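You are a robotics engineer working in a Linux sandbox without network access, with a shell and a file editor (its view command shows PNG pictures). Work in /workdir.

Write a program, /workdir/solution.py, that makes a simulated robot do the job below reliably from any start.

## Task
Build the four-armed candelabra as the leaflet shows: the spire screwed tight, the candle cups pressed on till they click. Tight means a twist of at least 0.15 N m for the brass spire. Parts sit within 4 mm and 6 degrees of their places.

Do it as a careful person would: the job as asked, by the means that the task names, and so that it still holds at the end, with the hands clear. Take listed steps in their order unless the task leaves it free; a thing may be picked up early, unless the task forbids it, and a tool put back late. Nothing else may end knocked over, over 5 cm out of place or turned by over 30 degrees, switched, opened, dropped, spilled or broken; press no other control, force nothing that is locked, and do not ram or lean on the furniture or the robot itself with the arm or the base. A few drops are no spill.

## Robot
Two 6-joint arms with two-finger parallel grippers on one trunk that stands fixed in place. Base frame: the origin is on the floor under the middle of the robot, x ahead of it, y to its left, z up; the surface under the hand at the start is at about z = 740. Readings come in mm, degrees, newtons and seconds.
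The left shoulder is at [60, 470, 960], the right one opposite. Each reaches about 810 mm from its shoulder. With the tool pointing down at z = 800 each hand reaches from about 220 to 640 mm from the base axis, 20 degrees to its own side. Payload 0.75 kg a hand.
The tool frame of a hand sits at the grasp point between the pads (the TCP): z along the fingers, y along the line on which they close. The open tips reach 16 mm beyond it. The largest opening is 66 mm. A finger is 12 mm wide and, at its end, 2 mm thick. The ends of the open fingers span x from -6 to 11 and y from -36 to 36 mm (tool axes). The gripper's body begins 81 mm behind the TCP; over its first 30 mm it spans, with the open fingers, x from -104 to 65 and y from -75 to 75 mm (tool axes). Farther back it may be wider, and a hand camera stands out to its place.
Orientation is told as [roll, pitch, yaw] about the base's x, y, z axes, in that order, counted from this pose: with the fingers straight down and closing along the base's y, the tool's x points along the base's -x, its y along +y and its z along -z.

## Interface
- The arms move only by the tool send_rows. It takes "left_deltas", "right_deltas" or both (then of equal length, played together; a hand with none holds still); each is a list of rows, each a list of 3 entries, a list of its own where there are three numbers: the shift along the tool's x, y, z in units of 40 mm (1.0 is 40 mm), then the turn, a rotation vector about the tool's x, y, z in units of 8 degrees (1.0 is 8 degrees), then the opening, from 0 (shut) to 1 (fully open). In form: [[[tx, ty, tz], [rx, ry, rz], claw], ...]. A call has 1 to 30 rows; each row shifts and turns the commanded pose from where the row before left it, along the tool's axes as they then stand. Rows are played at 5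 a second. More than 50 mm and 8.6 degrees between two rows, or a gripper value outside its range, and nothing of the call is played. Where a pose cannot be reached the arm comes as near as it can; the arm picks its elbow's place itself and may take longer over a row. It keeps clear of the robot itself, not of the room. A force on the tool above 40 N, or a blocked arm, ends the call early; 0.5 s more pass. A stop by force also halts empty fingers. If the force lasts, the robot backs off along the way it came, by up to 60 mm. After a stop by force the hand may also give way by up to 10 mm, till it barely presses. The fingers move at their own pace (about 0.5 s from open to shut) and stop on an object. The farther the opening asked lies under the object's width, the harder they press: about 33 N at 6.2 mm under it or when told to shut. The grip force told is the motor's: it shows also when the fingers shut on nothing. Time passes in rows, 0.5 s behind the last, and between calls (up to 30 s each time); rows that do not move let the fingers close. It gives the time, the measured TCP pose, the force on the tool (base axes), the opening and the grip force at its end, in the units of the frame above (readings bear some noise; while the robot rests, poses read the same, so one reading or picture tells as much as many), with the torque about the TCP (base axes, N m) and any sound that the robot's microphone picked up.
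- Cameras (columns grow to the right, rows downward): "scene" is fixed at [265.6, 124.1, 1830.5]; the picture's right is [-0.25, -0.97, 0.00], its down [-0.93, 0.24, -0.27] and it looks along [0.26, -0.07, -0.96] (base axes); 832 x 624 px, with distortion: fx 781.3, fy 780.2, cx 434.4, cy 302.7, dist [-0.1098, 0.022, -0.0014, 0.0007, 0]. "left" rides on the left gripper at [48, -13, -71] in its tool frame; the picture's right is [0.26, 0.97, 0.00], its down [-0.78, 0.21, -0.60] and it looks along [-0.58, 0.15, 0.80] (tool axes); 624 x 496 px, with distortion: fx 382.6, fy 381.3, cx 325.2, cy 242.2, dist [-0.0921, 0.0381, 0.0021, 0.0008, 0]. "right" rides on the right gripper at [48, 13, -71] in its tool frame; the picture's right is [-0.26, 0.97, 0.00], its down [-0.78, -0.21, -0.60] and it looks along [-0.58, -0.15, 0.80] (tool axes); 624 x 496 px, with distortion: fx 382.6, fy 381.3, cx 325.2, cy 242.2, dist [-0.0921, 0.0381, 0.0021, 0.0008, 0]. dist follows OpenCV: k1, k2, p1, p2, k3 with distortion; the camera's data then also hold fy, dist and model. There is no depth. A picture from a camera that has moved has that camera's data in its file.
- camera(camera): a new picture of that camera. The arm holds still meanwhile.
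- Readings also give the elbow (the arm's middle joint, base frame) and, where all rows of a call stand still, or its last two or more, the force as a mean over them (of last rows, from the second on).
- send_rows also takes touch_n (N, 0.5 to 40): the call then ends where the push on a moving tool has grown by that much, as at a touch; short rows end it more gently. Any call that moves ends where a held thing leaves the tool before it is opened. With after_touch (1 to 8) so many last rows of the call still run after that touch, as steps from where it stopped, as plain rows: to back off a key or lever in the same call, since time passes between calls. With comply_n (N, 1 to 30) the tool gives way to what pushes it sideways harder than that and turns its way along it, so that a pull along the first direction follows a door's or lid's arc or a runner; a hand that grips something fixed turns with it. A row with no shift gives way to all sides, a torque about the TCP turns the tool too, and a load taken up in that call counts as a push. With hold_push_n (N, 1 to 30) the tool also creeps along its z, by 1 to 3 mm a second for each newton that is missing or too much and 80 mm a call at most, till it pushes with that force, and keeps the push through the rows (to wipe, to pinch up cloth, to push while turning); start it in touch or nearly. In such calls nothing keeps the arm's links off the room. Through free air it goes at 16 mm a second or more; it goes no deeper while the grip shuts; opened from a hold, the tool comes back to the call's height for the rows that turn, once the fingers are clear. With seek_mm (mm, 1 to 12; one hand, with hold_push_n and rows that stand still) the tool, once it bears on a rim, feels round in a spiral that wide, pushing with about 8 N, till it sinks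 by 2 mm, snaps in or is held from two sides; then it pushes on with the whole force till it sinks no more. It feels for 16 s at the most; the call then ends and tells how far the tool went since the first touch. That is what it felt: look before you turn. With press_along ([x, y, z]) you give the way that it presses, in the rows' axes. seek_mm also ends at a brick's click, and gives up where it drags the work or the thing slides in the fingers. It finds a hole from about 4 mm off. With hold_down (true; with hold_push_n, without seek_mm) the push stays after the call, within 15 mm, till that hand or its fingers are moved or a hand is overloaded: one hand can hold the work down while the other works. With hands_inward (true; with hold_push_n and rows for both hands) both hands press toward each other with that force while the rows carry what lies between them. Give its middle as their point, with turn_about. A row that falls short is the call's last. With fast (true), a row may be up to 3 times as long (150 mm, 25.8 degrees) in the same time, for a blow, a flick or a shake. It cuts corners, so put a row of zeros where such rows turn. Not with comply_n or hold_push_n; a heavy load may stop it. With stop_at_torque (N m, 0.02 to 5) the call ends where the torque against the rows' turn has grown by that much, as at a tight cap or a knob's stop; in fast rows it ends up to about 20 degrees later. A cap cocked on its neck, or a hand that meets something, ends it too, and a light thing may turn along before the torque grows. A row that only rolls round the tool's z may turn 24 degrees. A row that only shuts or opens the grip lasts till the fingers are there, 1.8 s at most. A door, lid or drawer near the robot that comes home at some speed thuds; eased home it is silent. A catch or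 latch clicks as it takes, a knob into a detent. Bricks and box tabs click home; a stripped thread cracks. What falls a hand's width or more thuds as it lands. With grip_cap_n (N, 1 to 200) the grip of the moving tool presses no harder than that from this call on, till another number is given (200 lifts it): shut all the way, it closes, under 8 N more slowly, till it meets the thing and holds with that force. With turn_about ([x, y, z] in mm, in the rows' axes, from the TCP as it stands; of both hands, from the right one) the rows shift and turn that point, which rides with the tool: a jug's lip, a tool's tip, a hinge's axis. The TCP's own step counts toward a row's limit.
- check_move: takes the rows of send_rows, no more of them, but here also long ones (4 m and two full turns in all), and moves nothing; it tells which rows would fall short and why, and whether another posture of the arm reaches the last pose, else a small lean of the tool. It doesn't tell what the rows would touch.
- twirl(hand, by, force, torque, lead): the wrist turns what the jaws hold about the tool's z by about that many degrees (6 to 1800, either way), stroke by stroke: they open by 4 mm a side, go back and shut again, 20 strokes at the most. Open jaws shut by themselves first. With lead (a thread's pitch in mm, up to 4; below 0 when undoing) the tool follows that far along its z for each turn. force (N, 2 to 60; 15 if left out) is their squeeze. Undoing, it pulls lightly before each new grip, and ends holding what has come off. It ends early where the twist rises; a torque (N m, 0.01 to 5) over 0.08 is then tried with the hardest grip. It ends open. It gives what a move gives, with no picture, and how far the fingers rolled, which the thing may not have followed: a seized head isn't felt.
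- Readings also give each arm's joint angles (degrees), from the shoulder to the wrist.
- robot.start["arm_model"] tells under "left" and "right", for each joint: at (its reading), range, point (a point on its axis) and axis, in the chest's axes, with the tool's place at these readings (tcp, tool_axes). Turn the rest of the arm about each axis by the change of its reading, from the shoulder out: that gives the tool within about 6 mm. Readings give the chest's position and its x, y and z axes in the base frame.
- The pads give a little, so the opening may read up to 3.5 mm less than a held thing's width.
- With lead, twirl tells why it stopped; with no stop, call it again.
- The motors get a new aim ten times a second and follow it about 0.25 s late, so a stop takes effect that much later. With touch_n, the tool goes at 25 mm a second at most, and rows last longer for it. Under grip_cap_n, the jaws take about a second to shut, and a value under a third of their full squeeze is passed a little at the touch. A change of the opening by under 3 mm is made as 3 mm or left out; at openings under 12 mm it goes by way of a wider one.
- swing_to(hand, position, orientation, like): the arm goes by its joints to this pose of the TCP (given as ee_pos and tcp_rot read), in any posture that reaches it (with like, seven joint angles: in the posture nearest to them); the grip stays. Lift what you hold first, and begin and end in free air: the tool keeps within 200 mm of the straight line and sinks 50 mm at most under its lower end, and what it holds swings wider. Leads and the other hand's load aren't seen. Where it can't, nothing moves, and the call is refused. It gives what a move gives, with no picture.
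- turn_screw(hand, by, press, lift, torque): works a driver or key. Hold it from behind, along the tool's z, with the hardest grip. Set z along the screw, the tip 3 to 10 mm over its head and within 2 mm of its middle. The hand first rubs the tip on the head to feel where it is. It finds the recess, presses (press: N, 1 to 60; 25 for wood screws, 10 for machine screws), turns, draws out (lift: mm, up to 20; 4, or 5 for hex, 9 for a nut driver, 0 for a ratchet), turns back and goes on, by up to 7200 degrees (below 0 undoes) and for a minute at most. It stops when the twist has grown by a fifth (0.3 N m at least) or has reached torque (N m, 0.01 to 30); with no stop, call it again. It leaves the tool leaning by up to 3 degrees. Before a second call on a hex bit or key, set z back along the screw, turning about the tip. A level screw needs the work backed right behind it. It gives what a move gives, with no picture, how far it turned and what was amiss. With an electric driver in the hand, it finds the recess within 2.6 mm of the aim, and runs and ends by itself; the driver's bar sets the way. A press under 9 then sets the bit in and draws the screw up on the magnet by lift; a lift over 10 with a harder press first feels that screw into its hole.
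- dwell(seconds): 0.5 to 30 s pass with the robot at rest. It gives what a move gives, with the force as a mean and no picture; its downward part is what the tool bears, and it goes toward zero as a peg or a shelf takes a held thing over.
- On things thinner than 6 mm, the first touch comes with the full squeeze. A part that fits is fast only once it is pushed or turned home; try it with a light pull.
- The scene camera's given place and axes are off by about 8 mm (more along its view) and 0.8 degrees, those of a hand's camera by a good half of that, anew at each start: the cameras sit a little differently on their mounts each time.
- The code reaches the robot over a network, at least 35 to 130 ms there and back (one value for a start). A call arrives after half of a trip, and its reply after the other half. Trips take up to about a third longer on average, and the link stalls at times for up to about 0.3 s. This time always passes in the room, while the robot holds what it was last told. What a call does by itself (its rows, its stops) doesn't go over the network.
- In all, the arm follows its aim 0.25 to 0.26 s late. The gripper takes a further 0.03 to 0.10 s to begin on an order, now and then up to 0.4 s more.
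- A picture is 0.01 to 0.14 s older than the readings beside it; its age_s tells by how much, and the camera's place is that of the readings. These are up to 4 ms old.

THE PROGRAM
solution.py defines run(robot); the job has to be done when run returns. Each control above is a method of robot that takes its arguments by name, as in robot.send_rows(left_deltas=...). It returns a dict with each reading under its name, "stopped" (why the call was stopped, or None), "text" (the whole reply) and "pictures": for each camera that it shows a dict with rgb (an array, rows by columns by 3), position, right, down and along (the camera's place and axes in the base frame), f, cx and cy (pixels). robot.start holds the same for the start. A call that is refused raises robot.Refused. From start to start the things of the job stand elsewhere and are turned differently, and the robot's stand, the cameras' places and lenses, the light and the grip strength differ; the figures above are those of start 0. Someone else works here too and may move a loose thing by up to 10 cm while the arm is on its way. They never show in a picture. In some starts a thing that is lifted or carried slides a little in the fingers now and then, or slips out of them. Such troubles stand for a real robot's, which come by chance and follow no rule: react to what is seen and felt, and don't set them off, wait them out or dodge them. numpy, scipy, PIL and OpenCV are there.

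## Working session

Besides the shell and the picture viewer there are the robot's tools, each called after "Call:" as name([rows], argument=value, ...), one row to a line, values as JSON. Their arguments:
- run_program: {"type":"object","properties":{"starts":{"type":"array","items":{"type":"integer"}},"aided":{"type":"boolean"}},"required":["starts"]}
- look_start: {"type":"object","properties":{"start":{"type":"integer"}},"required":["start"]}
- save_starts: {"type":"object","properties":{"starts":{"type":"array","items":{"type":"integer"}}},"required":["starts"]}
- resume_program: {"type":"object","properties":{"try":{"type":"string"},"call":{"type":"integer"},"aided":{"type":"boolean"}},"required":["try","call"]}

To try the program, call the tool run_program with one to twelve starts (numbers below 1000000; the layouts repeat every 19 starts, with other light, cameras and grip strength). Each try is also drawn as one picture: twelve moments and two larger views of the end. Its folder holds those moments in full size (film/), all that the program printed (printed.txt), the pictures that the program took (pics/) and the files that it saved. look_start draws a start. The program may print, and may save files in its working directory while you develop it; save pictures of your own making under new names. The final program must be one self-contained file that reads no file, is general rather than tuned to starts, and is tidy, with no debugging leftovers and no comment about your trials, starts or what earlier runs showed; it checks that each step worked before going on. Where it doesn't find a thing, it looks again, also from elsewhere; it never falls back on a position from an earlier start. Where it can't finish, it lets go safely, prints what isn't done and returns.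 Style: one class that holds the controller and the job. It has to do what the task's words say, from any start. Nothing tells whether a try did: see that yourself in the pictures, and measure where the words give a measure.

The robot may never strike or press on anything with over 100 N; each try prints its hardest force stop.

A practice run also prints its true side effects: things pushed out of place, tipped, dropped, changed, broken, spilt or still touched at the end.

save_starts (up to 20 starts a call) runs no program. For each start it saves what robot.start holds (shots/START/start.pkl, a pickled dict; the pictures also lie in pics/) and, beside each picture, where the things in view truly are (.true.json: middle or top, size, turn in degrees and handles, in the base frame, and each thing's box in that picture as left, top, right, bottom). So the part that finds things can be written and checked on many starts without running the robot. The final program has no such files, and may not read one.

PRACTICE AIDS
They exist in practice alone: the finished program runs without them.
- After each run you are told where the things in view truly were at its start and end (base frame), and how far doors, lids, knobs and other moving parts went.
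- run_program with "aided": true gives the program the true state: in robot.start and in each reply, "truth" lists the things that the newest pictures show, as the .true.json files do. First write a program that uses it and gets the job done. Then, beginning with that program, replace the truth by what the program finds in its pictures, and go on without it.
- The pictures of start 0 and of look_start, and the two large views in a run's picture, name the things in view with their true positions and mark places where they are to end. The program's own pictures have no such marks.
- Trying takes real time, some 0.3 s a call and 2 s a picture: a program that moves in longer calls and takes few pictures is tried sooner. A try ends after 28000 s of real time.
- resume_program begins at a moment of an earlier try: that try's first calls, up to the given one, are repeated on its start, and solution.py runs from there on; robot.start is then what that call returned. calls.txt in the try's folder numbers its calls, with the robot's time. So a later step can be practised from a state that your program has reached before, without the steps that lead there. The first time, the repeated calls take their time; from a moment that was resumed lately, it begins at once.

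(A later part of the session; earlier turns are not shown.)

```bash
cd /workdir && cat src/m_ctl.py; cat dev/harness.py dev/full.py dev/st.py dev/sim.py
```

```text
# ---------------------------------------------------------------- the controller and the job

PARK = rad([0, -20, 100, 0, 80, 0])
SURVEY = rad([[21, -6, 103, 10, 92, 12], [-16, -18, 131, 78, 62, 68], [-8, 9, 90, 64, 40, 105],
              [10, 42, 39, 42, 84, 101], [43, 23, 74, 23, 40, 59], [35, 43, 29, -21, 81, -92],
              [44, 32, 49, -44, 104, -92], [76, 18, 84, -64, 77, -117], [65, 0, 114, -74, 86, -46]])
# Per arm: joint offsets, wrist backlash, then the camera's shift and turn on its mount.
ARM_SPREAD = np.r_[rad([2, 1.5, 1.5, 3, 2, 2, 0.15, 0.15]), [5.0] * 3, rad([0.4] * 3)]
SCENE_SPREAD = np.r_[[12.0] * 3, rad([1.0] * 3)]
# A joint rests off its command by sag (per N m of load) and, against its motion, by friction.
SAG = rad([0, 0.17, 0.15, 0.5, 0.7, 0.5])
COMPLIANCE = rad([0.72, 0.3, 0.28, 1.0, 1.2, 3.0])
FRICTION, LOAD_FRICTION = rad([0.26, 0.10, 0.13, 0.08, 0.08, 0.15]), rad([0, 0.096, 0.096, 0, 0, 0])
# How far a held part may be from where it is thought to be, along and about the tool's axes.
GRIP_SPREAD = np.array([2, 0.5, 2, 0.04, 0.12, 0.04])
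# How much is in doubt about where things are, and how many steps may pass without a part being built in.
NOTHING, SOMETHING, EVERYTHING, PATIENCE = 0, 1, 2, 30


class Trouble(Exception):
    """A step did not work out."""


class CandelabraBuilder:
    """Controls the two arms and builds the candelabra."""

    def __init__(self, robot):
        self.robot, self.reply = robot, robot.start
        self.arms = {}
        for hand in HANDS:
            q = read_joints(self.reply, hand)
            mount = invert(read_pose(self.reply, hand)) @ told_camera_pose(robot.start["pictures"][hand])
            self.arms[hand] = SimpleNamespace(
                q=q, command=q - SAG * gravity_torque(hand, q), mount=mount, errors=np.zeros(len(ARM_SPREAD)),
                lag=np.zeros((2, 6)), usual_lag=np.zeros((2, 6)), rows=np.inf, opening=OPEN, held=None, grip=None, load=0.0)
        self.scene_errors = np.zeros(6)
        self.casts, self.sample_views = dict.fromkeys(HANDS + ("scene",), (0.0, 0.0)), {}
        self.tray = self.leaflet = self.rack = self.site = self.pending = None
        self.furniture, self.parts, self.built = [], [], []
        self.doubt, self.patience, self.faults = NOTHING, PATIENCE, []
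        self.chance = np.random.default_rng(0)

    # ------------------------------------------------------------ readings

    def call(self, control, **arguments):
        self.reply = getattr(self.robot, control)(**arguments)
        self.listen(self.reply)
        for hand, arm in self.arms.items():
            arm.q = read_joints(self.reply, hand)
        return self.reply

    def listen(self, reply):
        """A click tells that the cup in the hand has gone home."""
        for arm in self.arms.values():
            if arm.held and arm.held.kind == "cup" and any(sound in str(reply.get("heard")) for sound in ("snap", "click")):
                arm.held.fast = True
        return reply

    def joint_error(self, hand, q, errors=None):
        """By how much the links lie off the motors' angles q."""
        errors = self.arms[hand].errors if errors is None else errors
        play = np.tanh(gravity_torque(hand, q) / 0.05) * np.r_[0, 0, 0, errors[6:8], 0]
        return errors[:6] + play

    def joints(self, hand):
        return self.arms[hand].q + self.joint_error(hand, self.arms[hand].q)

    def tool(self, hand):
        return forward(hand, self.joints(hand))

    def mount(self, hand, errors=None):
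        arm = self.arms[hand]
        return nudged(arm.mount, (arm.errors if errors is None else errors)[8:])

    def gap(self, hand):
        return self.reply[hand + "_finger_gap"]

    def snap(self, camera):
        """A new picture with its calibrated camera."""
        picture = self.listen(self.robot.camera(camera=camera))["pictures"][camera]
        lens = np.array([[picture["f"], 0, picture["cx"]], [0, picture["fy"], picture["cy"]], [0, 0, 1.0]])
        told = told_camera_pose(picture)
        if camera in HANDS:
            arm = self.arms[camera]
            crept = inverse(camera, told @ invert(arm.mount))
            arm.q = crept if np.abs(crept - arm.q).max() < rad(2) else arm.q
        view = SimpleNamespace(camera=camera, rgb=picture["rgb"], lens=lens, dist=np.array(picture["dist"], float), told=told,
                               motors={h: self.arms[h].q for h in HANDS}, gaps={h: self.gap(h) for h in HANDS}, maps=[])
        self.sample_views[camera] = view
        return self.locate(view)

    def locate(self, view):
        view.joints = {h: q + self.joint_error(h, q) for h, q in view.motors.items()}
        view.tools = {h: forward(h, q) for h, q in view.joints.items()}
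        view.pose = (nudged(view.told, self.scene_errors) if view.camera == "scene"
                     else view.tools[view.camera] @ self.mount(view.camera))
        view.cast = self.casts[view.camera]
        view.blocks = [b for h in HANDS for b in arm_blocks(h, view.joints[h], view.gaps[h])[:2 if h == view.camera else 8]]
        return view

    # ------------------------------------------------------------ motion

    def rest_error(self, hand, q, rising):
        """Where joints come to rest, from their command, after rising or falling to q."""
        torque, lag = gravity_torque(hand, q, self.arms[hand].load), self.arms[hand].lag
        friction = FRICTION + LOAD_FRICTION * np.abs(torque)
        return SAG * torque + np.where(rising, lag[1] - friction, lag[0] + friction)

    def rows_to(self, hand, commands):
        """Rows that take the commanded pose through these joint commands."""
        arm, rows = self.arms[hand], []
        for goal in commands:
            start, whole = arm.command, step_between(forward(hand, arm.command), forward(hand, goal))
            pieces = int(max(norm(whole[:3]) / 46, norm(whole[3:]) / rad(8.2))) + 1
            poses = forward(hand, np.linspace(start, goal, pieces + 1))
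            for a, b in zip(poses, poses[1:]):
                step = step_between(np.eye(4), invert(a) @ b)
                rows.append([(step[:3] / 40).tolist(), (step[3:] / rad(8)).tolist(), arm.opening / OPEN])
            arm.command = goal
        return rows

    def play(self, hand, rows, **options):
        """Plays rows. After a stop the command is taken anew from where the arm stands."""
        arm = self.arms[hand]
        arm.rows += len(rows)
        for first in range(0, len(rows), 30):
            stopped = self.call("send_rows", **{hand + "_deltas": rows[first:first + 30]}, **options)["stopped"]
            if stopped:
                arm.command = arm.q - SAG * gravity_torque(hand, arm.q, arm.load)
                arm.rows = self.arms[OTHER[hand]].rows = np.inf
                return stopped
        return None

    def anchor(self, hand):
        """Makes the robot's commanded pose the one reckoned here again, after a stop or after many rows."""
        arm = self.arms[hand]
        if arm.rows > 80 and not arm.held and np.minimum(arm.command - JOINT_MIN, JOINT_MAX - arm.command).min() > rad(8):
            tool = forward(hand, arm.command)
            angles = Rotation.from_matrix(tool[:3, :3] @ FINGERS_DOWN).as_euler("xyz", degrees=True)
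            with suppress(self.robot.Refused):
                reply = self.call("swing_to", hand=hand, position=tool[:3, 3].tolist(), orientation=angles.tolist(),
                                  like=np.insert(np.degrees(arm.command), 2, 0).tolist())
                arm.rows = np.inf if reply["stopped"] else 0

    def follow(self, hand, path, free=True, opening=None):
        """Takes the links through these joint angles, each joint led by its friction, and the fingers then to the opening."""
        arm = self.arms[hand]
        path = np.atleast_2d(path)
        path = path - self.joint_error(hand, path)
        at, error, commands = arm.q, arm.q - arm.command, []
        driven, rising = np.zeros(6, bool), np.zeros(6, bool)
        far = np.abs(path - arm.q).max(0) > rad(6)
        arm.lag = np.where(far, arm.usual_lag, arm.lag)
        for q in path:
            moves = np.abs(q - at) > rad([0.015, 0.015, 0.02, 0.05, 0.04, 0.12])
            rising, driven = np.where(moves, q > at, rising), driven | moves
            error, at = np.where(driven, self.rest_error(hand, q, rising), error), np.where(moves, q, at)
            commands.append(at - error)
        rows = self.rows_to(hand, commands)
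        arm.opening = opening or arm.opening
        stopped = self.play(hand, rows + self.rows_to(hand, commands[-1:] * 2))
        if free and not stopped:
            surprise = np.where(driven, np.clip(arm.q - at, -rad(0.8), rad(0.8)), 0)
            side = (rising.astype(int), np.arange(6))
            arm.lag[side] += 0.5 * surprise
            arm.usual_lag[side] += 0.3 * far * (arm.lag[side] - arm.usual_lag[side])
        return stopped

    def glide(self, hand, goal, pace=12.0, free=True):
        """Moves the tool along a straight line, by pace mm a row."""
        start = self.tool(hand)
        step = step_between(start, goal)
        count = int(max(norm(step[:3]) / pace, norm(step[3:]) / rad(5))) + 1
        path = inverse(hand, np.array([nudged(start, step * i / count) for i in range(1, count + 1)]))
        if not np.isfinite(path).all() or np.abs(np.diff(path, axis=0, prepend=[self.joints(hand)])).max() > 0.6:
            raise Trouble("a straight move is out of reach")
        return self.follow(hand, path, free)

    def relax(self, hand):
        """Takes the strain off the joints, so that the arm neither creeps nor springs away."""
        arm = self.arms[hand]
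        neutral = (self.rest_error(hand, arm.q, True) + self.rest_error(hand, arm.q, False)) / 2
        self.play(hand, self.rows_to(hand, [arm.q - neutral]))

    def push(self, hand, tool, force):
        """Sets the command so far beyond this pose of the tool that the fingertips press there with this force (N, base axes)."""
        q = inverse(hand, tool)
        q -= self.joint_error(hand, q)
        torque = jacobian(hand, q)[:3].T @ force / 1000
        rising, falling = self.rest_error(hand, q, True), self.rest_error(hand, q, False)
        command = q - (rising + falling + (rising - falling) * np.tanh(torque / 0.3)) / 2 + COMPLIANCE * torque
        return self.play(hand, self.rows_to(hand, [*np.linspace(self.arms[hand].command, command, 4)[1:], command, command]))

    def roll(self, hand, angle, pace=23.0, **options):
        """Rolls the tool round its z till the last joint has this angle, by pace degrees a row."""
        arm = self.arms[hand]
        change = np.degrees(angle - SIDE[hand] * arm.command[5])
        count = int(abs(change) / pace) + 1
        arm.command = np.r_[arm.command[:5], SIDE[hand] * angle]
        rows = [[[0, 0, 0], [0, 0, by / 8], arm.opening / OPEN] for by in [change / count] * count + [0, 0]]
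        return self.play(hand, rows, **options)

    def settle(self, hand, goal, within=1.0, tries=3):
        """Corrects the tool till it is that near to the goal; returns how near it came."""
        for attempt in range(tries + 1):
            step = step_between(self.tool(hand), goal)
            miss = max(norm(step[:3]), 40 * norm(step[3:]))
            if miss < within or attempt == tries or self.glide(hand, goal):
                return miss

    def sweep(self, hand, corners):
        """Goes by the joints through these postures, easing in and out. An empty hand opens at the end."""
        self.anchor(hand)
        route = np.vstack([self.joints(hand), corners])
        fine = np.concatenate([np.linspace(a, b, 40, endpoint=False) for a, b in zip(route, route[1:])] + [route[-1:]])
        poses = forward(hand, fine)
        steps = np.array([step_between(a, b) for a, b in zip(poses, poses[1:])])
        cost = np.max([norm(steps[:, :3]) / 42, norm(steps[:, 3:]) / rad(7.8),
                       np.abs(np.diff(fine, axis=0)).max(1) / rad(9)], 0)
        along = np.r_[0, np.cumsum(cost + 1e-9)]
        ease = min(0.45, along[-1] / 3)
        marks = np.r_[np.linspace(ease, along[-1] - ease, int(along[-1] - 2 * ease) + 2), along[-1]]
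        path = np.column_stack([np.interp(marks, along, fine[:, j]) for j in range(6)])
        return self.follow(hand, path, opening=None if self.arms[hand].held else OPEN)

    # ------------------------------------------------------------ calibration

    def calibrate(self, views):
        """Finds the joints' offsets and the cameras' true places from marks that the views share."""
        size = len(ARM_SPREAD)
        share = {"left": slice(0, size), "right": slice(size, 2 * size), "scene": slice(2 * size, None)}

        def camera_at(view, errors):
            if view.camera == "scene":
                return nudged(view.told, errors)
            hand, q = view.camera, view.motors[view.camera]
            return forward(hand, q + self.joint_error(hand, q, errors)) @ self.mount(hand, errors)

        result = adjust_bundle(views, lambda errors: np.array([camera_at(v, errors[share[v.camera]]) for v in views]),
                               np.r_[ARM_SPREAD, ARM_SPREAD, SCENE_SPREAD])
        for hand in HANDS:
            self.arms[hand].errors = result.errors[share[hand]]
        self.scene_errors = result.errors[share["scene"]]
        self.casts = {camera: colour_cast([v for v in views if v.camera == camera]) for camera in share}
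        for view in views:
            self.locate(view)
        return result


import pickle, time, os, traceback, glob
np.set_printoptions(precision=1, suppress=True, linewidth=200)
cv2.setNumThreads(1)
LOG=open('log.txt','a',buffering=1)
def log(*a): print(*a,file=LOG)
FITS=[]
_fit=fit
def fit(beliefs,*a,**k):
    before=[b.pose for b in beliefs]; r=_fit(beliefs,*a,**k); FITS.append((beliefs,before)); del FITS[:-12]; return r
def _overlay(v,items,centre,radius,size=330):
    c,d=project(v,centre[None]); r=min(radius*v.lens[0,0]/max(d[0],30),330); s=size/2/r; M=np.array([[s,0,size/2-s*c[0,0]],[0,s,size/2-s*c[0,1]]])
    im=cv2.warpAffine(np.ascontiguousarray(v.rgb[...,::-1]),M,(size,size),flags=cv2.INTER_CUBIC)
    for (sh,T),col in zip(items,((0,0,255),(255,255,0),(0,255,0))):
        P,A,O=outline(sh,carry(invert(T),v.pose[None,:3,3])[0],int(150*max(1,sh.reach/radius)**1.5)); P=carry(T,P)
        if len(P):
            for p in project(v,P[in_sight(v,P)])[0]@M[:,:2].T+M[:,2]: cv2.circle(im,(int(p[0]*16),int(p[1]*16)),14,col,-1,cv2.LINE_AA,4)
    return im
def sd(a,b): d=step_between(a,b); return f'{d[:3]}{np.degrees(d[3:])}'
def tilt(T): return round(float(np.degrees(np.arccos(-T[2,2]))))
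class Dev(CandelabraBuilder):
    def __init__(self, robot):
        for h in HANDS: robot.start['pictures'].setdefault(h,dict(along=[0,0,1.],right=[1.,0,0],position=[0,0,0]))
        self.all_views=[]; self.calls=[]; self.t0=time.time(); self.ncall=0; self.nfig=0; super().__init__(robot); os.makedirs('fig',exist_ok=True)
    def say(self,*a): log(f'[{self.ncall}]',*a)
    def fig(self,label,views,items,centre,radius):
        if not views: return
        im=np.hstack([_overlay(v,items,centre,radius) for v in views[-3:]]); self.nfig+=1
        cv2.putText(im,f'{self.ncall} {label}',(4,16),0,.55,(255,255,255),2); cv2.imwrite(f'fig/{self.ncall:04d}_{self.nfig:03d}_{label}.jpg',im)
    def call(self, control, **a):
        self.ncall+=1; r=super().call(control, **a)
        self.calls.append((self.ncall,control,{k:v for k,v in a.items() if 'deltas' not in k},{k:v for k,v in r.items() if k not in('pictures','truth')},{h:(x.q,x.command) for h,x in self.arms.items()}))
        if r['stopped']: self.say('   STOP',control,r['stopped'])
        for k in r:
            if 'sound' in k or 'hear' in k: self.say('   SOUND',r[k])
        return r
    def snap(self, camera):
        self.ncall+=1; v=super().snap(camera); v.ncall=self.ncall; w=copy(v); w.rgb=w.blocks=None; w.maps=[]; self.all_views.append(w); return v
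    def calibrate(self,views):
        r=super().calibrate(views); self.say('calib',r.sightings,'jitter',np.sqrt((r.jitter[:,:3]**2).mean()).round(2)); return r
    def refit(self,part,views):
        before=part.pose; merits=[]; global judge; j=judge
        def spy(*a,**k): r=j(*a,**k); merits.append(round(float(r.merit),2)); return r
        judge=spy
        try: return super().refit(part,views)
        finally:
            judge=j; sh=SHAPES[part.kind]; self.say('  refit',part.kind,merits,sd(before@shift(*sh.middle),part.pose@shift(*sh.middle)),f'low {over_floor(self.tray,carry(part.pose,sh.cloud[:,:3])).min():.1f}')
            self.keep(part.kind,part.pose,views,'refit'); self.fig('refit_'+part.kind,views,[(sh,part.pose)],carry(part.pose,sh.middle[None])[0],sh.reach*1.3)
    def take(self,part,move,plan):
        self.say('take',part.kind,part.pose[:3,3].round(),move.hand,'tilt',tilt(part.pose@move.grasp),'at',move.grasp[:3,3].round(),f'w {move.width:.1f} score {move.score:.1f}','seat' if getattr(move,'goal',0) is not None else 'rest',f't={time.time()-self.t0:.0f}')
        h=super().take(part,move,plan); self.say(f'  gripped {self.gap(h):.1f}'); return h
    def regard(self,h,views):
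        a=self.arms[h]; g=a.grip; global fit; f=fit; sup=[]
        def spy(*x,**k): r=f(*x,**k); sup.append(r); return r
        fit=spy
        try: r=super().regard(h,views)
        finally: fit=f
        b=[s for s in sup if s.pose is a.held.pose][0]; P=shift(PAD_MIDDLE,0,8)
        self.say(f'  held {a.held.kind} gap {self.gap(h):.1f} moved {r:.1f} sup {sup[0].support:.2f}/{sup[0].count} max {max(s.support for s in sup):.2f}','' if b is sup[0] else f'SWITCH {b.support:.2f}/{b.count}',sd(P,a.grip@invert(g)@P))
        if len(views)==1 or r>4: self.fig('held_'+a.held.kind,b.views,[(b.shape,b.pose)],carry(b.pose,b.shape.middle[None])[0],b.shape.reach*1.3)
        return r
    def push(self,h,tool,F):
        r=super().push(h,tool,F); self.say(f'   push {norm(F):.0f}',(self.tool(h)-tool)[:3,3],self.reply.get(h+'_mean force'),self.gap(h)); return r
    def anchor(self,h):
        q,n=self.arms[h].q,self.ncall; super().anchor(h)
        if n!=self.ncall:
            d=step_between(forward(h,q),forward(h,self.arms[h].q))
            if norm(d[:3])>4: self.say('   anchor',h,d[:3],np.degrees(self.arms[h].q-q))
    def shove(self,part,h,tool,slide):
        self.say('SHOVE',part.kind,part.pose[:3,3].round(),h,slide,tilt(tool)); return super().shove(part,h,tool,slide)
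    def enter(self,h,goal,slide,hosts):
        g,ok=super().enter(h,goal,slide,hosts); self.say('  ENTERED' if ok else '  NOT ENTERED'); return g,ok
    def withdraw(self,h,goal,height):
        self.say('  WITHDRAW',height); return super().withdraw(h,goal,height)
    def is_on(self,h,goal,slide):
        r=super().is_on(h,goal,slide); self.say('  HOME' if r else '  NOT HOME',self.height_over(h,goal)); return r
    def close_on(self,part,move):
        if part is self.pending: self.say('RETAKE',part.kind,move.hand,tilt(part.pose@move.grasp),move.grasp[:3,3].round())
        return super().close_on(part,move)
    def take_stock(self):
        self.say('STOCK',self.doubt); return super().take_stock()
    def search_seats(self,views):
        p=self.pending; super().search_seats(views)
        if self.pending is not p: self.say('FOUND ON SEAT',self.pending.kind,sd(self.built[0].pose@self.pending.seat,self.pending.pose))
    def search(self,views,*a):
        before=[(p,p.sure) for p in self.parts]; t=time.process_time(); r=super().search(views,*a)
        new=[p for p in self.parts if p.sure and not any(p is q and s for q,s in before)]
        self.say('search',len(views),a[:1],f'{time.process_time()-t:.0f}s',*[f'{p.kind}{p.pose[:3,3].round().astype(int)}' for p in new],'missing',{k:c for k,c in self.missing().items() if c})
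        if len(new)<6:
            for p in new: sh=SHAPES[p.kind]; self.fig('found_'+p.kind,best_views(views,sh,p.pose,3),[(sh,p.pose)],carry(p.pose,sh.middle[None])[0],sh.reach*1.6)
        return r
    def attempt(self,step,*a):
        try: step(*a)
        except (Trouble,ValueError,self.robot.Refused) as t:
            self.troubles+=1; self.say('TROUBLE',t,'|',' '.join(f.name for f in traceback.extract_tb(t.__traceback__)[1:]))
            if not isinstance(t,Trouble): log(traceback.format_exc())
        if self.site is not None: self.save()
        if self.stop_when(self): raise SystemExit
    troubles=0
    stop_when=staticmethod(lambda b:False)
    def stand_foot(self):
        try: super().stand_foot()
        finally:
            f=[p for p in self.parts if p.kind=='foot'][0]; self.say('foot',sd(nearest_like('foot',self.site,f.pose),f.pose),len(self.built),*[f'sup {x[0][0].support:.2f} {sd(np.eye(4),x[0][0].motion)}' for x in FITS[-1:]])
    def let_go(self,h):
        self.say(f'  let go gap {self.gap(h):.1f}'); super().let_go(h)
    def follow_work(self,views,parts,others=()):
        try: return super().follow_work(views,parts,others)
        finally:
            a,c=FITS[-2][0][0],FITS[-1][0][0]; b=self.work=c if c.support>1.1*a.support else a
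            self.say(f'  work sup {a.support:.2f} {c.support:.2f} n {b.count}','PUSHED'*(b is c),sd(np.eye(4),b.motion),'slack',*[(a.pose-v.pose)[:3,3] for a,v in zip(b.views[1:],views[1:])])
    def sight(self,hand,goal,slide,hosts):
        g=super().sight(hand,goal,slide,hosts); s,h=FITS[-1][0]; a=self.arms[hand]
        self.say(f'  sight seat {s.support:.2f}/{s.count}',sd(np.eye(4),s.motion),f'held {h.support:.2f}/{h.count}',sd(np.eye(4),h.motion),'at',self.height_over(hand,g)-[0,0,slide])
        self.keep(a.held.kind,h.pose,s.views,'sight'); self.fig('sight_'+a.held.kind,s.views,[(s.shape,s.pose),(h.shape,h.pose)],s.pivot[:3,3]+[0,0,6],40); return g
    def slide_on(self,hand,goal,slide):
        self.trace=(hand,goal); self.steps=[self.height_over(hand,goal)]
        try: return super().slide_on(hand,goal,slide)
        finally: self.trace=None; self.say('  slide',slide,*self.steps)
    trace=None
    def glide(self,hand,*a,**k):
        r=super().glide(hand,*a,**k)
        if self.trace and self.arms[hand].held: self.steps.append(self.height_over(*self.trace))
        return r
    def measure_seat(self,part,views):
        r=super().measure_seat(part,views); w=self.work; s=max([f[0][0] for f in FITS[-3:]],key=lambda b:b.support); self.say('  SEATED',part.kind,f'{r:.1f} sup {s.support:.2f}/{s.count} fill {filled(s.shape,s.pose,s.views,cover_of(self.built[:-1]),PAINT[part.kind]):.2f}',sd(nearest_like(part.kind,self.built[0].pose@part.seat,part.pose),part.pose))
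        self.keep(part.kind,s.pose,s.views,'seated'); self.fig('seated_'+part.kind,s.views,[(w.shape,w.pose),(s.shape,s.pose)],carry(s.pose,s.shape.middle[None])[0],max(45,s.shape.reach*1.3)); return r
    def set_down(self,hand,pose):
        self.say('  set down',pose[:3,3].round(),'tool',tilt(pose@invert(self.arms[hand].grip)),'lean',180-tilt(pose)); return super().set_down(hand,pose)
    KEEP=('arms','scene_errors','casts','sample_views','tray','leaflet','rack','site','parts','built','ncall','doubt','pending','patience','faults')
    def save(self):
        small={}
        for c,v in self.sample_views.items(): w=small[c]=copy(v); w.maps=[]; w.blocks=None; w.rgb=np.broadcast_to(np.uint8(0),v.rgb.shape).copy()[:,:,:0]
        pickle.dump({k:getattr(self,k) for k in self.KEEP}|dict(sample_views=small),open(f'state_{self.ncall}.pkl','wb'))
    def restore(self,run,call):
        self.__dict__.update(pickle.load(open(glob.glob(f'/workdir/runs/{run}*/state_{call}.pkl')[0],'rb'))); self.furniture=furniture(self.tray,self.leaflet)
        for a in self.arms.values(): a.load=getattr(a,'load',0.0)
        for p in self.parts: p.pose=facing(p.pose[:3,2],p.pose[:3,0],p.pose[:3,3])
        self.call('dwell',seconds=.5)
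    def note(self,*a): self.say('   ',*[np.round(x,2) if isinstance(x,(list,float)) else [l for l in x.split('\n') if not l.startswith(('left_','right_','chest','time','right joints','left joints'))] if isinstance(x,str) else x for x in a])
    sets=None
    def keep(self,kind,pose,views,tag):
        if self.sets is not None:
            vs=[copy(v) for v in views]
            for v in vs: v.maps=[]
            self.sets.append((kind,pose,vs,tag,self.ncall,[(p.kind,p.pose) for p in self.standing()]))
    def truth(self,name):
        t=self.robot.camera(camera='scene').get('truth') or []; self.ncall+=1
        return [(np.round(x['centre'],1).tolist(),x.get('yaw'),x.get('tilt')) for x in t if name in x['name']]
    def dump(self, name='log.pkl'):
        if self.sets: pickle.dump(self.sets,open('sets.pkl','wb'))
        pickle.dump(dict(views=self.all_views,calls=self.calls,arms=self.arms,scene=self.scene_errors,casts=self.casts),open(name,'wb'))

def drive(robot,prepare=None,stop=None,sets=False):
    b=Dev(robot)
    if sets: b.sets=[]
    if stop: b.stop_when=stop
    try:
        if prepare: prepare(b)
        b.build()
    except SystemExit: pass
    except Exception: log(traceback.format_exc())
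    finally: b.say(f'END built {len(b.built)} faults {b.faults} t={time.time()-b.t0:.0f} cpu={time.process_time():.0f}'); b.dump()
def run(robot): drive(robot,stop=lambda b:b.troubles>=6 or b.reply['time_s']>2300)
from u import *
def state(run,call):
    b=CandelabraBuilder.__new__(CandelabraBuilder); b.__dict__.update(pickle.load(open(glob.glob(f'/workdir/runs/{run}*/state_{call}.pkl')[0],'rb')))
    b.furniture=furniture(b.tray,b.leaflet); b.chance=np.random.default_rng(0); b.reply={h+'_finger_gap':(a.width if a.held else a.opening) for h,a in b.arms.items()}
    return b
def tilt(T): return round(float(np.degrees(np.arccos(-T[2,2]))))
def views_of(run):
    L=load(run); d=glob.glob(f'/workdir/runs/{run}*')[0]
    fs=sorted(glob.glob(d+'/pics/*.png'),key=lambda f:int(f.split('/')[-1].split('_')[0])); fs=[f for f in fs if not f.split('/')[-1].startswith('000_')]
    js={}
    for f in fs: js.setdefault(f.split('_')[-1][:-4],[]).append((f,np.array(json.load(open(f[:-4]+'.json'))['position'])))
    b=CandelabraBuilder.__new__(CandelabraBuilder); b.arms=L['arms']; b.scene_errors=L['scene']; b.casts=L['casts']
    V={v.ncall:v for v in L['views']}; cur={c:0 for c in js}
    for v in L['views']:
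        c=v.camera
        while norm(js[c][cur[c]][1]-v.told[:3,3])>0.05: cur[c]+=1
        v.file=js[c][cur[c]][0]; cur[c]+=1
    def get(n):
        v=copy(V[n]); v.rgb=cv2.imread(v.file)[...,::-1].copy(); v.maps=[]; return b.locate(v)
    return get,list(V)
def ov(v,items,centre,radius,size=400):
    c,d=project(v,centre[None]); r=min(radius*v.lens[0,0]/max(d[0],30),330); s=size/2/r; M=np.array([[s,0,size/2-s*c[0,0]],[0,s,size/2-s*c[0,1]]])
    im=cv2.warpAffine(np.ascontiguousarray(v.rgb[...,::-1]),M,(size,size),flags=cv2.INTER_CUBIC)
    for (sh,T),col in zip(items,((0,0,255),(255,255,0),(0,255,0))):
        P,A,O=outline(sh,carry(invert(T),v.pose[None,:3,3])[0],int(150*max(1,sh.reach/radius)**1.5)); P=carry(T,P)
        if len(P):
            for p in project(v,P[in_sight(v,P)])[0]@M[:,:2].T+M[:,2]: cv2.circle(im,(int(p[0]*16),int(p[1]*16)),14,col,-1,cv2.LINE_AA,4)
    return im
def show(ims,n=4):
    ims=list(ims)
    while len(ims)%n: ims.append(ims[0]*0)
    cv2.imwrite('/workdir/view/f.png',np.vstack([np.hstack(ims[i:i+n]) for i in range(0,len(ims),n)]))
def sd(a,b): d=step_between(a,b); return f'{d[:3]}{np.degrees(d[3:])}'
from ps import *
import sys
class Sim(CandelabraBuilder):
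    def say(self,*a): self.log.append(' '.join(str(x) for x in a))
    def take(self,part,move,plan):
        a=self.arms[move.hand]; a.grip=invert(move.grasp); a.width,a.release,a.firm,a.held=move.width,move.opening,move.firm,part; part.hand=move.hand
        pin=part.kind=='arm' and norm(invert(a.grip)[:2,3])>40
        self.say(f'{part.kind}:{move.hand[0]}{move.score:.1f}'+('' if move.firm else '(rough)')+'P'*int(pin)); return move.hand
    def lift(self,h): self.arms[h].held.pose=shift(0,0,LIFT)@self.arms[h].held.pose
    def set_down(self,h,pose):
        p=self.arms[h].held; p.pose=pose; self.arms[h].held=None; self.say(f'>({pose[0,3]:.0f},{pose[1,3]:.0f}{"U" if p.kind=="arm" and pose[2,2]>.99 else ""})')
    def install(self,h,goal,slide):
        p=self.arms[h].held; p.pose=goal; p.fast=True; self.arms[h].held=None; self.built.append(p); self.say('|')
    def shove(self,part,h,tool,slide):
        self.say('SHOVE',part.kind,h[0],slide.round(),tilt(tool)); part.pose=rested(part.kind,shift(*slide*(1-15/norm(slide)))@part.pose,self.tray); part.failures+=1
    def take_stock(self):
        self.say('STOCK'); self.doubt=0
        for p in self.parts: p.sure=True
    def park(self,h): return True
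    def attempt(self,step,*a):
        try: step(*a)
        except Trouble as t: self.say('TROUBLE',t)
    def stand_foot(self):
        foot=self.loose('foot')[0]; r=self.rng; foot.pose=shift(*r.uniform(-8,8,2),0)@self.site@turn(2,rad(r.uniform(-8,8))); self.built.append(foot)
        for p in self.loose():
            if norm(carry(p.pose,SHAPES[p.kind].cloud[:,:3])[:,:2]-self.site[:2,3]).min()<105: self.say('clear',p.kind); p.pose=self.rests(p,RESTS[p.kind],180)[0]
def make(n):
    b=fresh(n,Sim); b.log=[]; b.pending=None; b.patience=PATIENCE; b.rng=np.random.default_rng(n)
    for p in b.parts[1:]: p.fast=p.kind not in PROUD; p.hand=None
    return b
if __name__=='__main__':
  for n in map(int,sys.argv[1:]):
    t=time.time(); b=make(n+19); b.build(); print(n,f'{time.time()-t:.0f}s',' '.join(b.log),flush=True)
```

```bash
cd /workdir && cat dev/u.py dev/ps.py dev/ed.py && ls runs/032_start24 runs/032_start30 | head -80 && cat src/b_cam.py | sed -n 1,110p
```

```text
import os; os.environ["OPENBLAS_NUM_THREADS"]="1"
import sys,pickle,time,json,glob; sys.path.insert(0,'/workdir/dev')
from core import *
from sheet import sheet
np.set_printoptions(precision=1, suppress=True, linewidth=200)
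def load(d):
    return pickle.load(open(glob.glob(f'/workdir/runs/{d}*/log.pkl')[0],'rb'))
def bgr(v): return np.ascontiguousarray(v.rgb[...,::-1])
def builder(L):
    b=CandelabraBuilder.__new__(CandelabraBuilder); b.arms=L['arms']; b.scene_errors=L['scene']; b.casts={c:colour_cast([v for v in L['views'][:19] if v.camera==c]) for c in ('scene',)+HANDS}; return b
def oldviews(run,b):
    out={}
    for f in sorted(glob.glob(f'/workdir/runs/{run}/pics/*.png')):
        j=json.load(open(f[:-4]+'.json')); cam=f[:-4].split('_')[-1]
        if cam=='scene': continue
        told=told_camera_pose(j); T=told@invert(b.arms[cam].mount)
        qs=[inverse(cam,T,s) for s in (1,-1)]
        v=SimpleNamespace(camera=cam,rgb=cv2.imread(f)[...,::-1].copy(),lens=np.array([[j['f'],0,j['cx']],[0,j['fy'],j['cy']],[0,0,1.]]),dist=np.array(j['dist'],float),told=told,motors={cam:qs[0],OTHER[cam]:PARK},gaps={h:66 for h in HANDS},maps=None,qs=qs)
        out[int(os.path.basename(f)[:3])]=b.locate(v)
    return out
def ortho(v,frame,xr,yr,sc=8,grid=5):
    """picture resampled on the frame's x-z plane"""
    xs=np.arange(xr[0],xr[1],1/sc); zs=np.arange(yr[1],yr[0],-1/sc)
    X,Z=np.meshgrid(xs,zs); p,_=project(v,carry(frame,np.c_[X.ravel(),0*X.ravel(),Z.ravel()]))
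    im=cv2.remap(bgr(v),p.reshape(X.shape+(2,)).astype(np.float32),None,cv2.INTER_CUBIC); o=im.copy()
    for x in range(int(np.ceil(xr[0]/grid))*grid,int(xr[1]),grid):
        i=int((x-xr[0])*sc); o[:,i]=(255,0,0) if x%10 else (0,0,255)
        if x%10==0: cv2.putText(im,str(x),(i-8,12),0,.4,(0,0,0),1); cv2.putText(o,str(x),(i-8,12),0,.4,(0,0,0),1)
    for z in range(int(np.ceil(yr[0]/grid))*grid+grid,int(yr[1]),grid):
        i=int((yr[1]-z)*sc); o[i]=(255,0,0) if z%10 else (0,0,255)
        if z%10==0: cv2.putText(im,str(z),(0,i),0,.4,(0,0,0),1); cv2.putText(o,str(z),(0,i),0,.4,(0,0,0),1)
    return cv2.addWeighted(im,.65,o,.35,0)
def ray(v,px):
    return unit(np.c_[undistort(v,px),np.ones(len(px))]@v.pose[:3,:3].T)
def onplane(v,px,z):
    r=ray(v,np.array(px,float)); e=v.pose[:3,3]; return e+r*((np.asarray(z)-e[2])/r[:,2])[:,None]
def loadb(d):
    L=load(d); b=builder(L)
    for v in L['views']: v.maps=[]; b.locate(v)
    return L,b
def overlay(v,items,size=300,pad=1.15,cover=None,whole=False):
    """items: (shape,pose); crop round the first"""
    sh,T=items[0]; c,d=project(v,carry(T,sh.middle[None])); r=sh.reach*v.lens[0,0]/d[0]*pad if not isinstance(pad,tuple) else 0
    if isinstance(pad,tuple): c,d=project(v,carry(T,np.array([pad[:3]],float))); r=pad[3]*v.lens[0,0]/d[0]
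    s=size/2/r; M=np.array([[s,0,size/2-s*c[0,0]],[0,s,size/2-s*c[0,1]]]); sz=(size,size)
    if whole: s=whole; M=np.array([[s,0,(s-1)/2],[0,s,(s-1)/2]],float); sz=(int(v.rgb.shape[1]*s),int(v.rgb.shape[0]*s))
    im=cv2.warpAffine(bgr(v),M,sz,flags=cv2.INTER_CUBIC)
    for sh,T in items:
        P,A,O=outline(sh,carry(invert(T),v.pose[None,:3,3])[0],int(max(150,size*.9)) if not isinstance(pad,tuple) else 5000); P=carry(T,P); ok=in_sight(v,P,cover)
        for p,o in zip(project(v,P[ok])[0]@M[:,:2].T+M[:,2],O[ok]): cv2.circle(im,(int(p[0]*16),int(p[1]*16)),14,(0,0,255) if o else (255,0,255),-1,cv2.LINE_AA,4)
    return im
def seen_share(v,sh,T): return in_sight(v,carry(T,sh.cloud[::7,:3])).mean()
KIND={'candelabra foot':'foot','baluster stem':'stem','four-way hub':'hub','copper knop':'knop','brass spire':'spire','scroll arm':'arm','drip pan':'pan','candle cup':'cup'}
def surv(n):
    L=pickle.load(open(f'/workdir/surv/{n}.pkl','rb')); b=builder(L)
    for v in L['views']: v.maps=[]; b.locate(v)
    T=[]
    for v in L['views']:
        for t in (v.truth or []):
            if not any(norm(np.subtract(t['centre'],o['centre']))<5 for o in T): T.append(t)
    L['truth']=T
    return L,b
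from st import *
def fresh(n,cls=CandelabraBuilder):
    parts,tray,leaflet=pickle.load(open(f'/workdir/surv/{n}_det.pkl','rb'))
    b=cls.__new__(cls); b.tray,b.leaflet=tray,leaflet; b.furniture=furniture(tray,leaflet); b.chance=np.random.default_rng(0)
    b.rack=SimpleNamespace(kind='rack',pose=tray@RACK_PLACE,sure=True)
    b.parts=[b.rack]+[SimpleNamespace(kind=p[0],pose=p[1],sure=True,failures=0) for p in parts]; b.built=[]
    b.arms={h:SimpleNamespace(q=PARK.copy(),errors=np.zeros(14),held=None,grip=None,opening=OPEN,load=0,mount=np.eye(4)) for h in HANDS}
    b.reply={h+'_finger_gap':OPEN for h in HANDS}; b.doubt=0; b.faults=[]; b.tight=False
    place=(tray@shift(-TRAY_HALF[0]-88,10-tray[1,3],0))[:3,3]; b.site=facing(tray[:3,2],np.array([1.,0,0]),place)
    return b
if __name__=='__main__':
  for n in range(19,38):
    b=fresh(n)
    for p in b.loose():
        sh=SHAPES[p.kind]; m=carry(p.pose,sh.middle[None])[0]; low=over_floor(b.tray,carry(p.pose,sh.cloud[:,:3])).min()
        if m[0]>600 and carry(invert(b.tray),m[None])[0,0]>105 and abs(m[1])<330 or p.pose[2,2]<-0.5 or p.kind in('hub','pan') and p.pose[2,2]<0.97:
            a=b.plan_take(p,b.room(p)); r=None if a else b.plan_take(p,b.room(p),True)
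            print(n%19,p.kind,m.round(),'axis',np.array2string(p.pose[:3,2],precision=2),'tray edge',(carry(invert(b.tray),m[None])[0,0]-TRAY_HALF[0]).round(),'leaflet',carry(invert(b.leaflet),m[None])[0,:2].round(),'firm' if a else 'rough' if r else 'NONE',round((a or r).score,1) if a or r else '',flush=True)
def sub(f,a,b,cnt=1):
    f='/workdir/'+(f if '/' in f else 'src/'+f); s=open(f).read(); assert a in s,(f,a); open(f,'w').write(s.replace(a,b,cnt))
def between(f,a,b,new):
    f='/workdir/'+(f if '/' in f else 'src/'+f); s=open(f).read(); i=s.index(a); j=s.index(b,i+1) if b else len(s); open(f,'w').write(s[:i]+new+s[j:])
runs/032_start24:
calls.txt
fig
film
film.png
log.pkl
log.txt
pics
printed.txt
solution.py
state_101.pkl
state_123.pkl
state_144.pkl
state_157.pkl
state_161.pkl
state_175.pkl
state_206.pkl
state_224.pkl
state_226.pkl
state_238.pkl
state_256.pkl
state_258.pkl
state_272.pkl
state_322.pkl
state_356.pkl
state_389.pkl
state_423.pkl
state_45.pkl
state_67.pkl
state_78.pkl

runs/032_start30:
calls.txt
fig
film
film.png
log.pkl
log.txt
pics
printed.txt
solution.py
state_106.pkl
state_119.pkl
state_145.pkl
state_147.pkl
state_159.pkl
state_224.pkl
state_226.pkl
state_238.pkl
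state_261.pkl
state_263.pkl
state_275.pkl
state_283.pkl
state_294.pkl
state_301.pkl
state_336.pkl
state_370.pkl
state_45.pkl
state_57.pkl
state_64.pkl
state_87.pkl
state_99.pkl


# ---------------------------------------------------------------- cameras and calibration


def project(view, points):
    """Pixels and depths of points in the base frame."""
    local = (points - view.pose[:3, 3]) @ view.pose[:3, :3]
    depth = local[..., 2]
    x, y = (np.clip(local[..., i] / np.maximum(depth, 1.0), -1.5, 1.5) for i in (0, 1))
    k1, k2, p1, p2, k3 = view.dist
    r2 = x * x + y * y
    gain = 1 + r2 * (k1 + r2 * (k2 + r2 * k3))
    u = x * gain + 2 * p1 * x * y + p2 * (r2 + 2 * x * x)
    v = y * gain + 2 * p2 * x * y + p1 * (r2 + 2 * y * y)
    return np.stack([u * view.lens[0, 0] + view.lens[0, 2], v * view.lens[1, 1] + view.lens[1, 2]], -1), depth


def undistort(view, pixels):
    pixels = np.asarray(pixels, float).reshape(-1, 1, 2)
    return cv2.undistortPointsIter(pixels, view.lens, view.dist, None, None, (3, 30, 1e-9))[:, 0]


def told_camera_pose(picture):
    return facing(np.array(picture["along"]), np.array(picture["right"]), picture["position"])


def keypoints(view):
    grey = cv2.cvtColor(view.rgb, cv2.COLOR_RGB2GRAY)
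    marks, codes = cv2.SIFT_create(1500, contrastThreshold=0.012).detectAndCompute(grey, None)
    pixels = np.array([m.pt for m in marks]) - 0.25
    return pixels, undistort(view, pixels), np.sqrt(codes / codes.sum(1, keepdims=True))


def feature_tracks(views):
    """Marks seen in several views: view index, track index and ideal image point of each sighting."""
    marks = [keypoints(v) for v in views]
    first = np.cumsum([0] + [len(m[0]) for m in marks])
    pairs = []
    for i, (pixels_a, rays_a, codes_a) in enumerate(marks):
        for j, (pixels_b, rays_b, codes_b) in enumerate(marks[:i]):
            likeness = codes_a @ codes_b.T
            a, b = np.arange(len(codes_a)), likeness.argmax(1)
            mutual, best = likeness.argmax(0)[b] == a, likeness[a, b]
            likeness[a, b] = 0
            keep = mutual & (1 - best < 0.6 * (1 - likeness.max(1))) & (norm(pixels_a - pixels_b[b]) > 3)
            a, b = a[keep], b[keep]
            if len(a) < 16:
                continue
            _, fits = cv2.findEssentialMat(rays_a[a], rays_b[b], np.eye(3), cv2.RANSAC, 0.999, 0.002)
            if fits is not None and fits.sum() >= 14:
                pairs.append(np.c_[a + first[i], b + first[j]][fits[:, 0] > 0])
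    pairs = np.concatenate(pairs)
    graph = sparse.coo_matrix((np.ones(len(pairs)), pairs.T), (first[-1],) * 2)
    track = sparse.csgraph.connected_components(graph, directed=False)[1]
    view = np.repeat(np.arange(len(views)), np.diff(first))
    sightings = np.bincount(track)
    distinct = np.bincount(np.unique(np.c_[track, view], axis=0)[:, 0])
    keep = ((sightings >= 2) & (sightings == distinct))[track]
    rays = np.concatenate([m[1] for m in marks])
    return view[keep], np.unique(track[keep], return_inverse=True)[1], rays[keep]


def adjust_bundle(views, cameras_at, spread):
    """Finds the errors (of this prior spread) under which cameras_at(errors) makes the views agree.

    Returns the errors, their covariance, the marks' places and each view's count of sightings."""
    view, track, rays = feature_tracks(views)
    count, size, focal = len(views), len(spread), np.array([v.lens[0, 0] for v in views])[view]
    errors, jitter = np.zeros(size), np.zeros((count, 6))
    prior = 1 / np.r_[spread, np.tile(np.r_[[0.25] * 3, rad([0.05] * 3)], count)] ** 2
    poses = cameras_at(errors)
    sight = unit(np.einsum("nij,nj->ni", poses[view, :3, :3], np.c_[rays, np.ones(len(rays))]))
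    across = np.eye(3) - sight[:, :, None] * sight[:, None]
    normal, pull = np.tile(1e-3 * np.eye(3), (track.max() + 1, 1, 1)), np.tile([0.65, 0, 0.78], (track.max() + 1, 1))
    np.add.at(normal, track, across)
    np.add.at(pull, track, np.einsum("nij,nj->ni", across, poses[view, :3, 3]))
    places = np.linalg.solve(normal, pull[..., None])[..., 0]
    rows = np.arange(len(view) + 1)
    for sweep in range(36):
        bare = cameras_at(errors)
        if sweep % 6 == 0:
            lever = np.column_stack([np.ravel([step_between(a, b) for a, b in zip(bare, cameras_at(errors + e))])
                                     for e in 1e-5 * np.eye(size)]) / 1e-5
            lever = np.hstack([lever, np.eye(6 * count)])
        poses = np.array([nudged(p, j) for p, j in zip(bare, jitter)])[view]
        offset = places[track] - poses[:, :3, 3]
        local = np.einsum("nji,nj->ni", poses[:, :3, :3], offset)
        depth = np.maximum(local[:, 2:], 30)
        miss = (local[:, :2] / depth - rays) * focal[:, None]
        weight = 1 / (0.35 * np.sqrt(1 + (norm(miss) / max(0.5, 30 * 0.8**sweep)) ** 2))
        slope = np.concatenate([np.tile(np.eye(2), (len(view), 1, 1)), -(local[:, :2] / depth)[..., None]], 2)
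        by_place = slope @ np.swapaxes(poses[:, :3, :3], 1, 2) * (focal * weight / depth[:, 0])[:, None, None]
        by_camera = np.concatenate([-by_place, np.cross(by_place, offset[:, None])], 2)
        miss_weighted = (miss * weight[:, None]).ravel()
        cam = sparse.bsr_matrix((by_camera, view, rows), (2 * len(view), 6 * count)).tocsr()
        mark = sparse.bsr_matrix((by_place, track, rows), (2 * len(view), places.size)).tocsr()
        normal = np.tile(2e-4 * np.eye(3), (len(places), 1, 1))
        np.add.at(normal, track, np.swapaxes(by_place, 1, 2) @ by_place)
        loose = sparse.bsr_matrix((np.linalg.inv(normal), np.arange(len(places)), np.arange(len(places) + 1)))
        tie, mark_pull = cam.T @ mark, mark.T @ miss_weighted
        stiffness = lever.T @ (cam.T @ cam - tie @ loose @ tie.T).toarray() @ lever + np.diag(prior)
        pull = lever.T @ (cam.T @ miss_weighted - tie @ (loose @ mark_pull)) + prior * np.r_[errors, jitter.ravel()]
        step = -np.linalg.solve(stiffness, pull)
        errors, jitter = errors + step[:size], jitter + step[size:].reshape(-1, 6)
        places = places - (loose @ (mark_pull + tie.T @ (lever @ step))).reshape(-1, 3)
    good = norm(miss) < 1
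    sure = np.bincount(track[good], minlength=len(places)) >= 3
    return SimpleNamespace(errors=errors, covariance=np.linalg.inv(stiffness)[:size, :size], marks=places[sure],
                           sightings=np.bincount(view[good], minlength=count), jitter=jitter)
```

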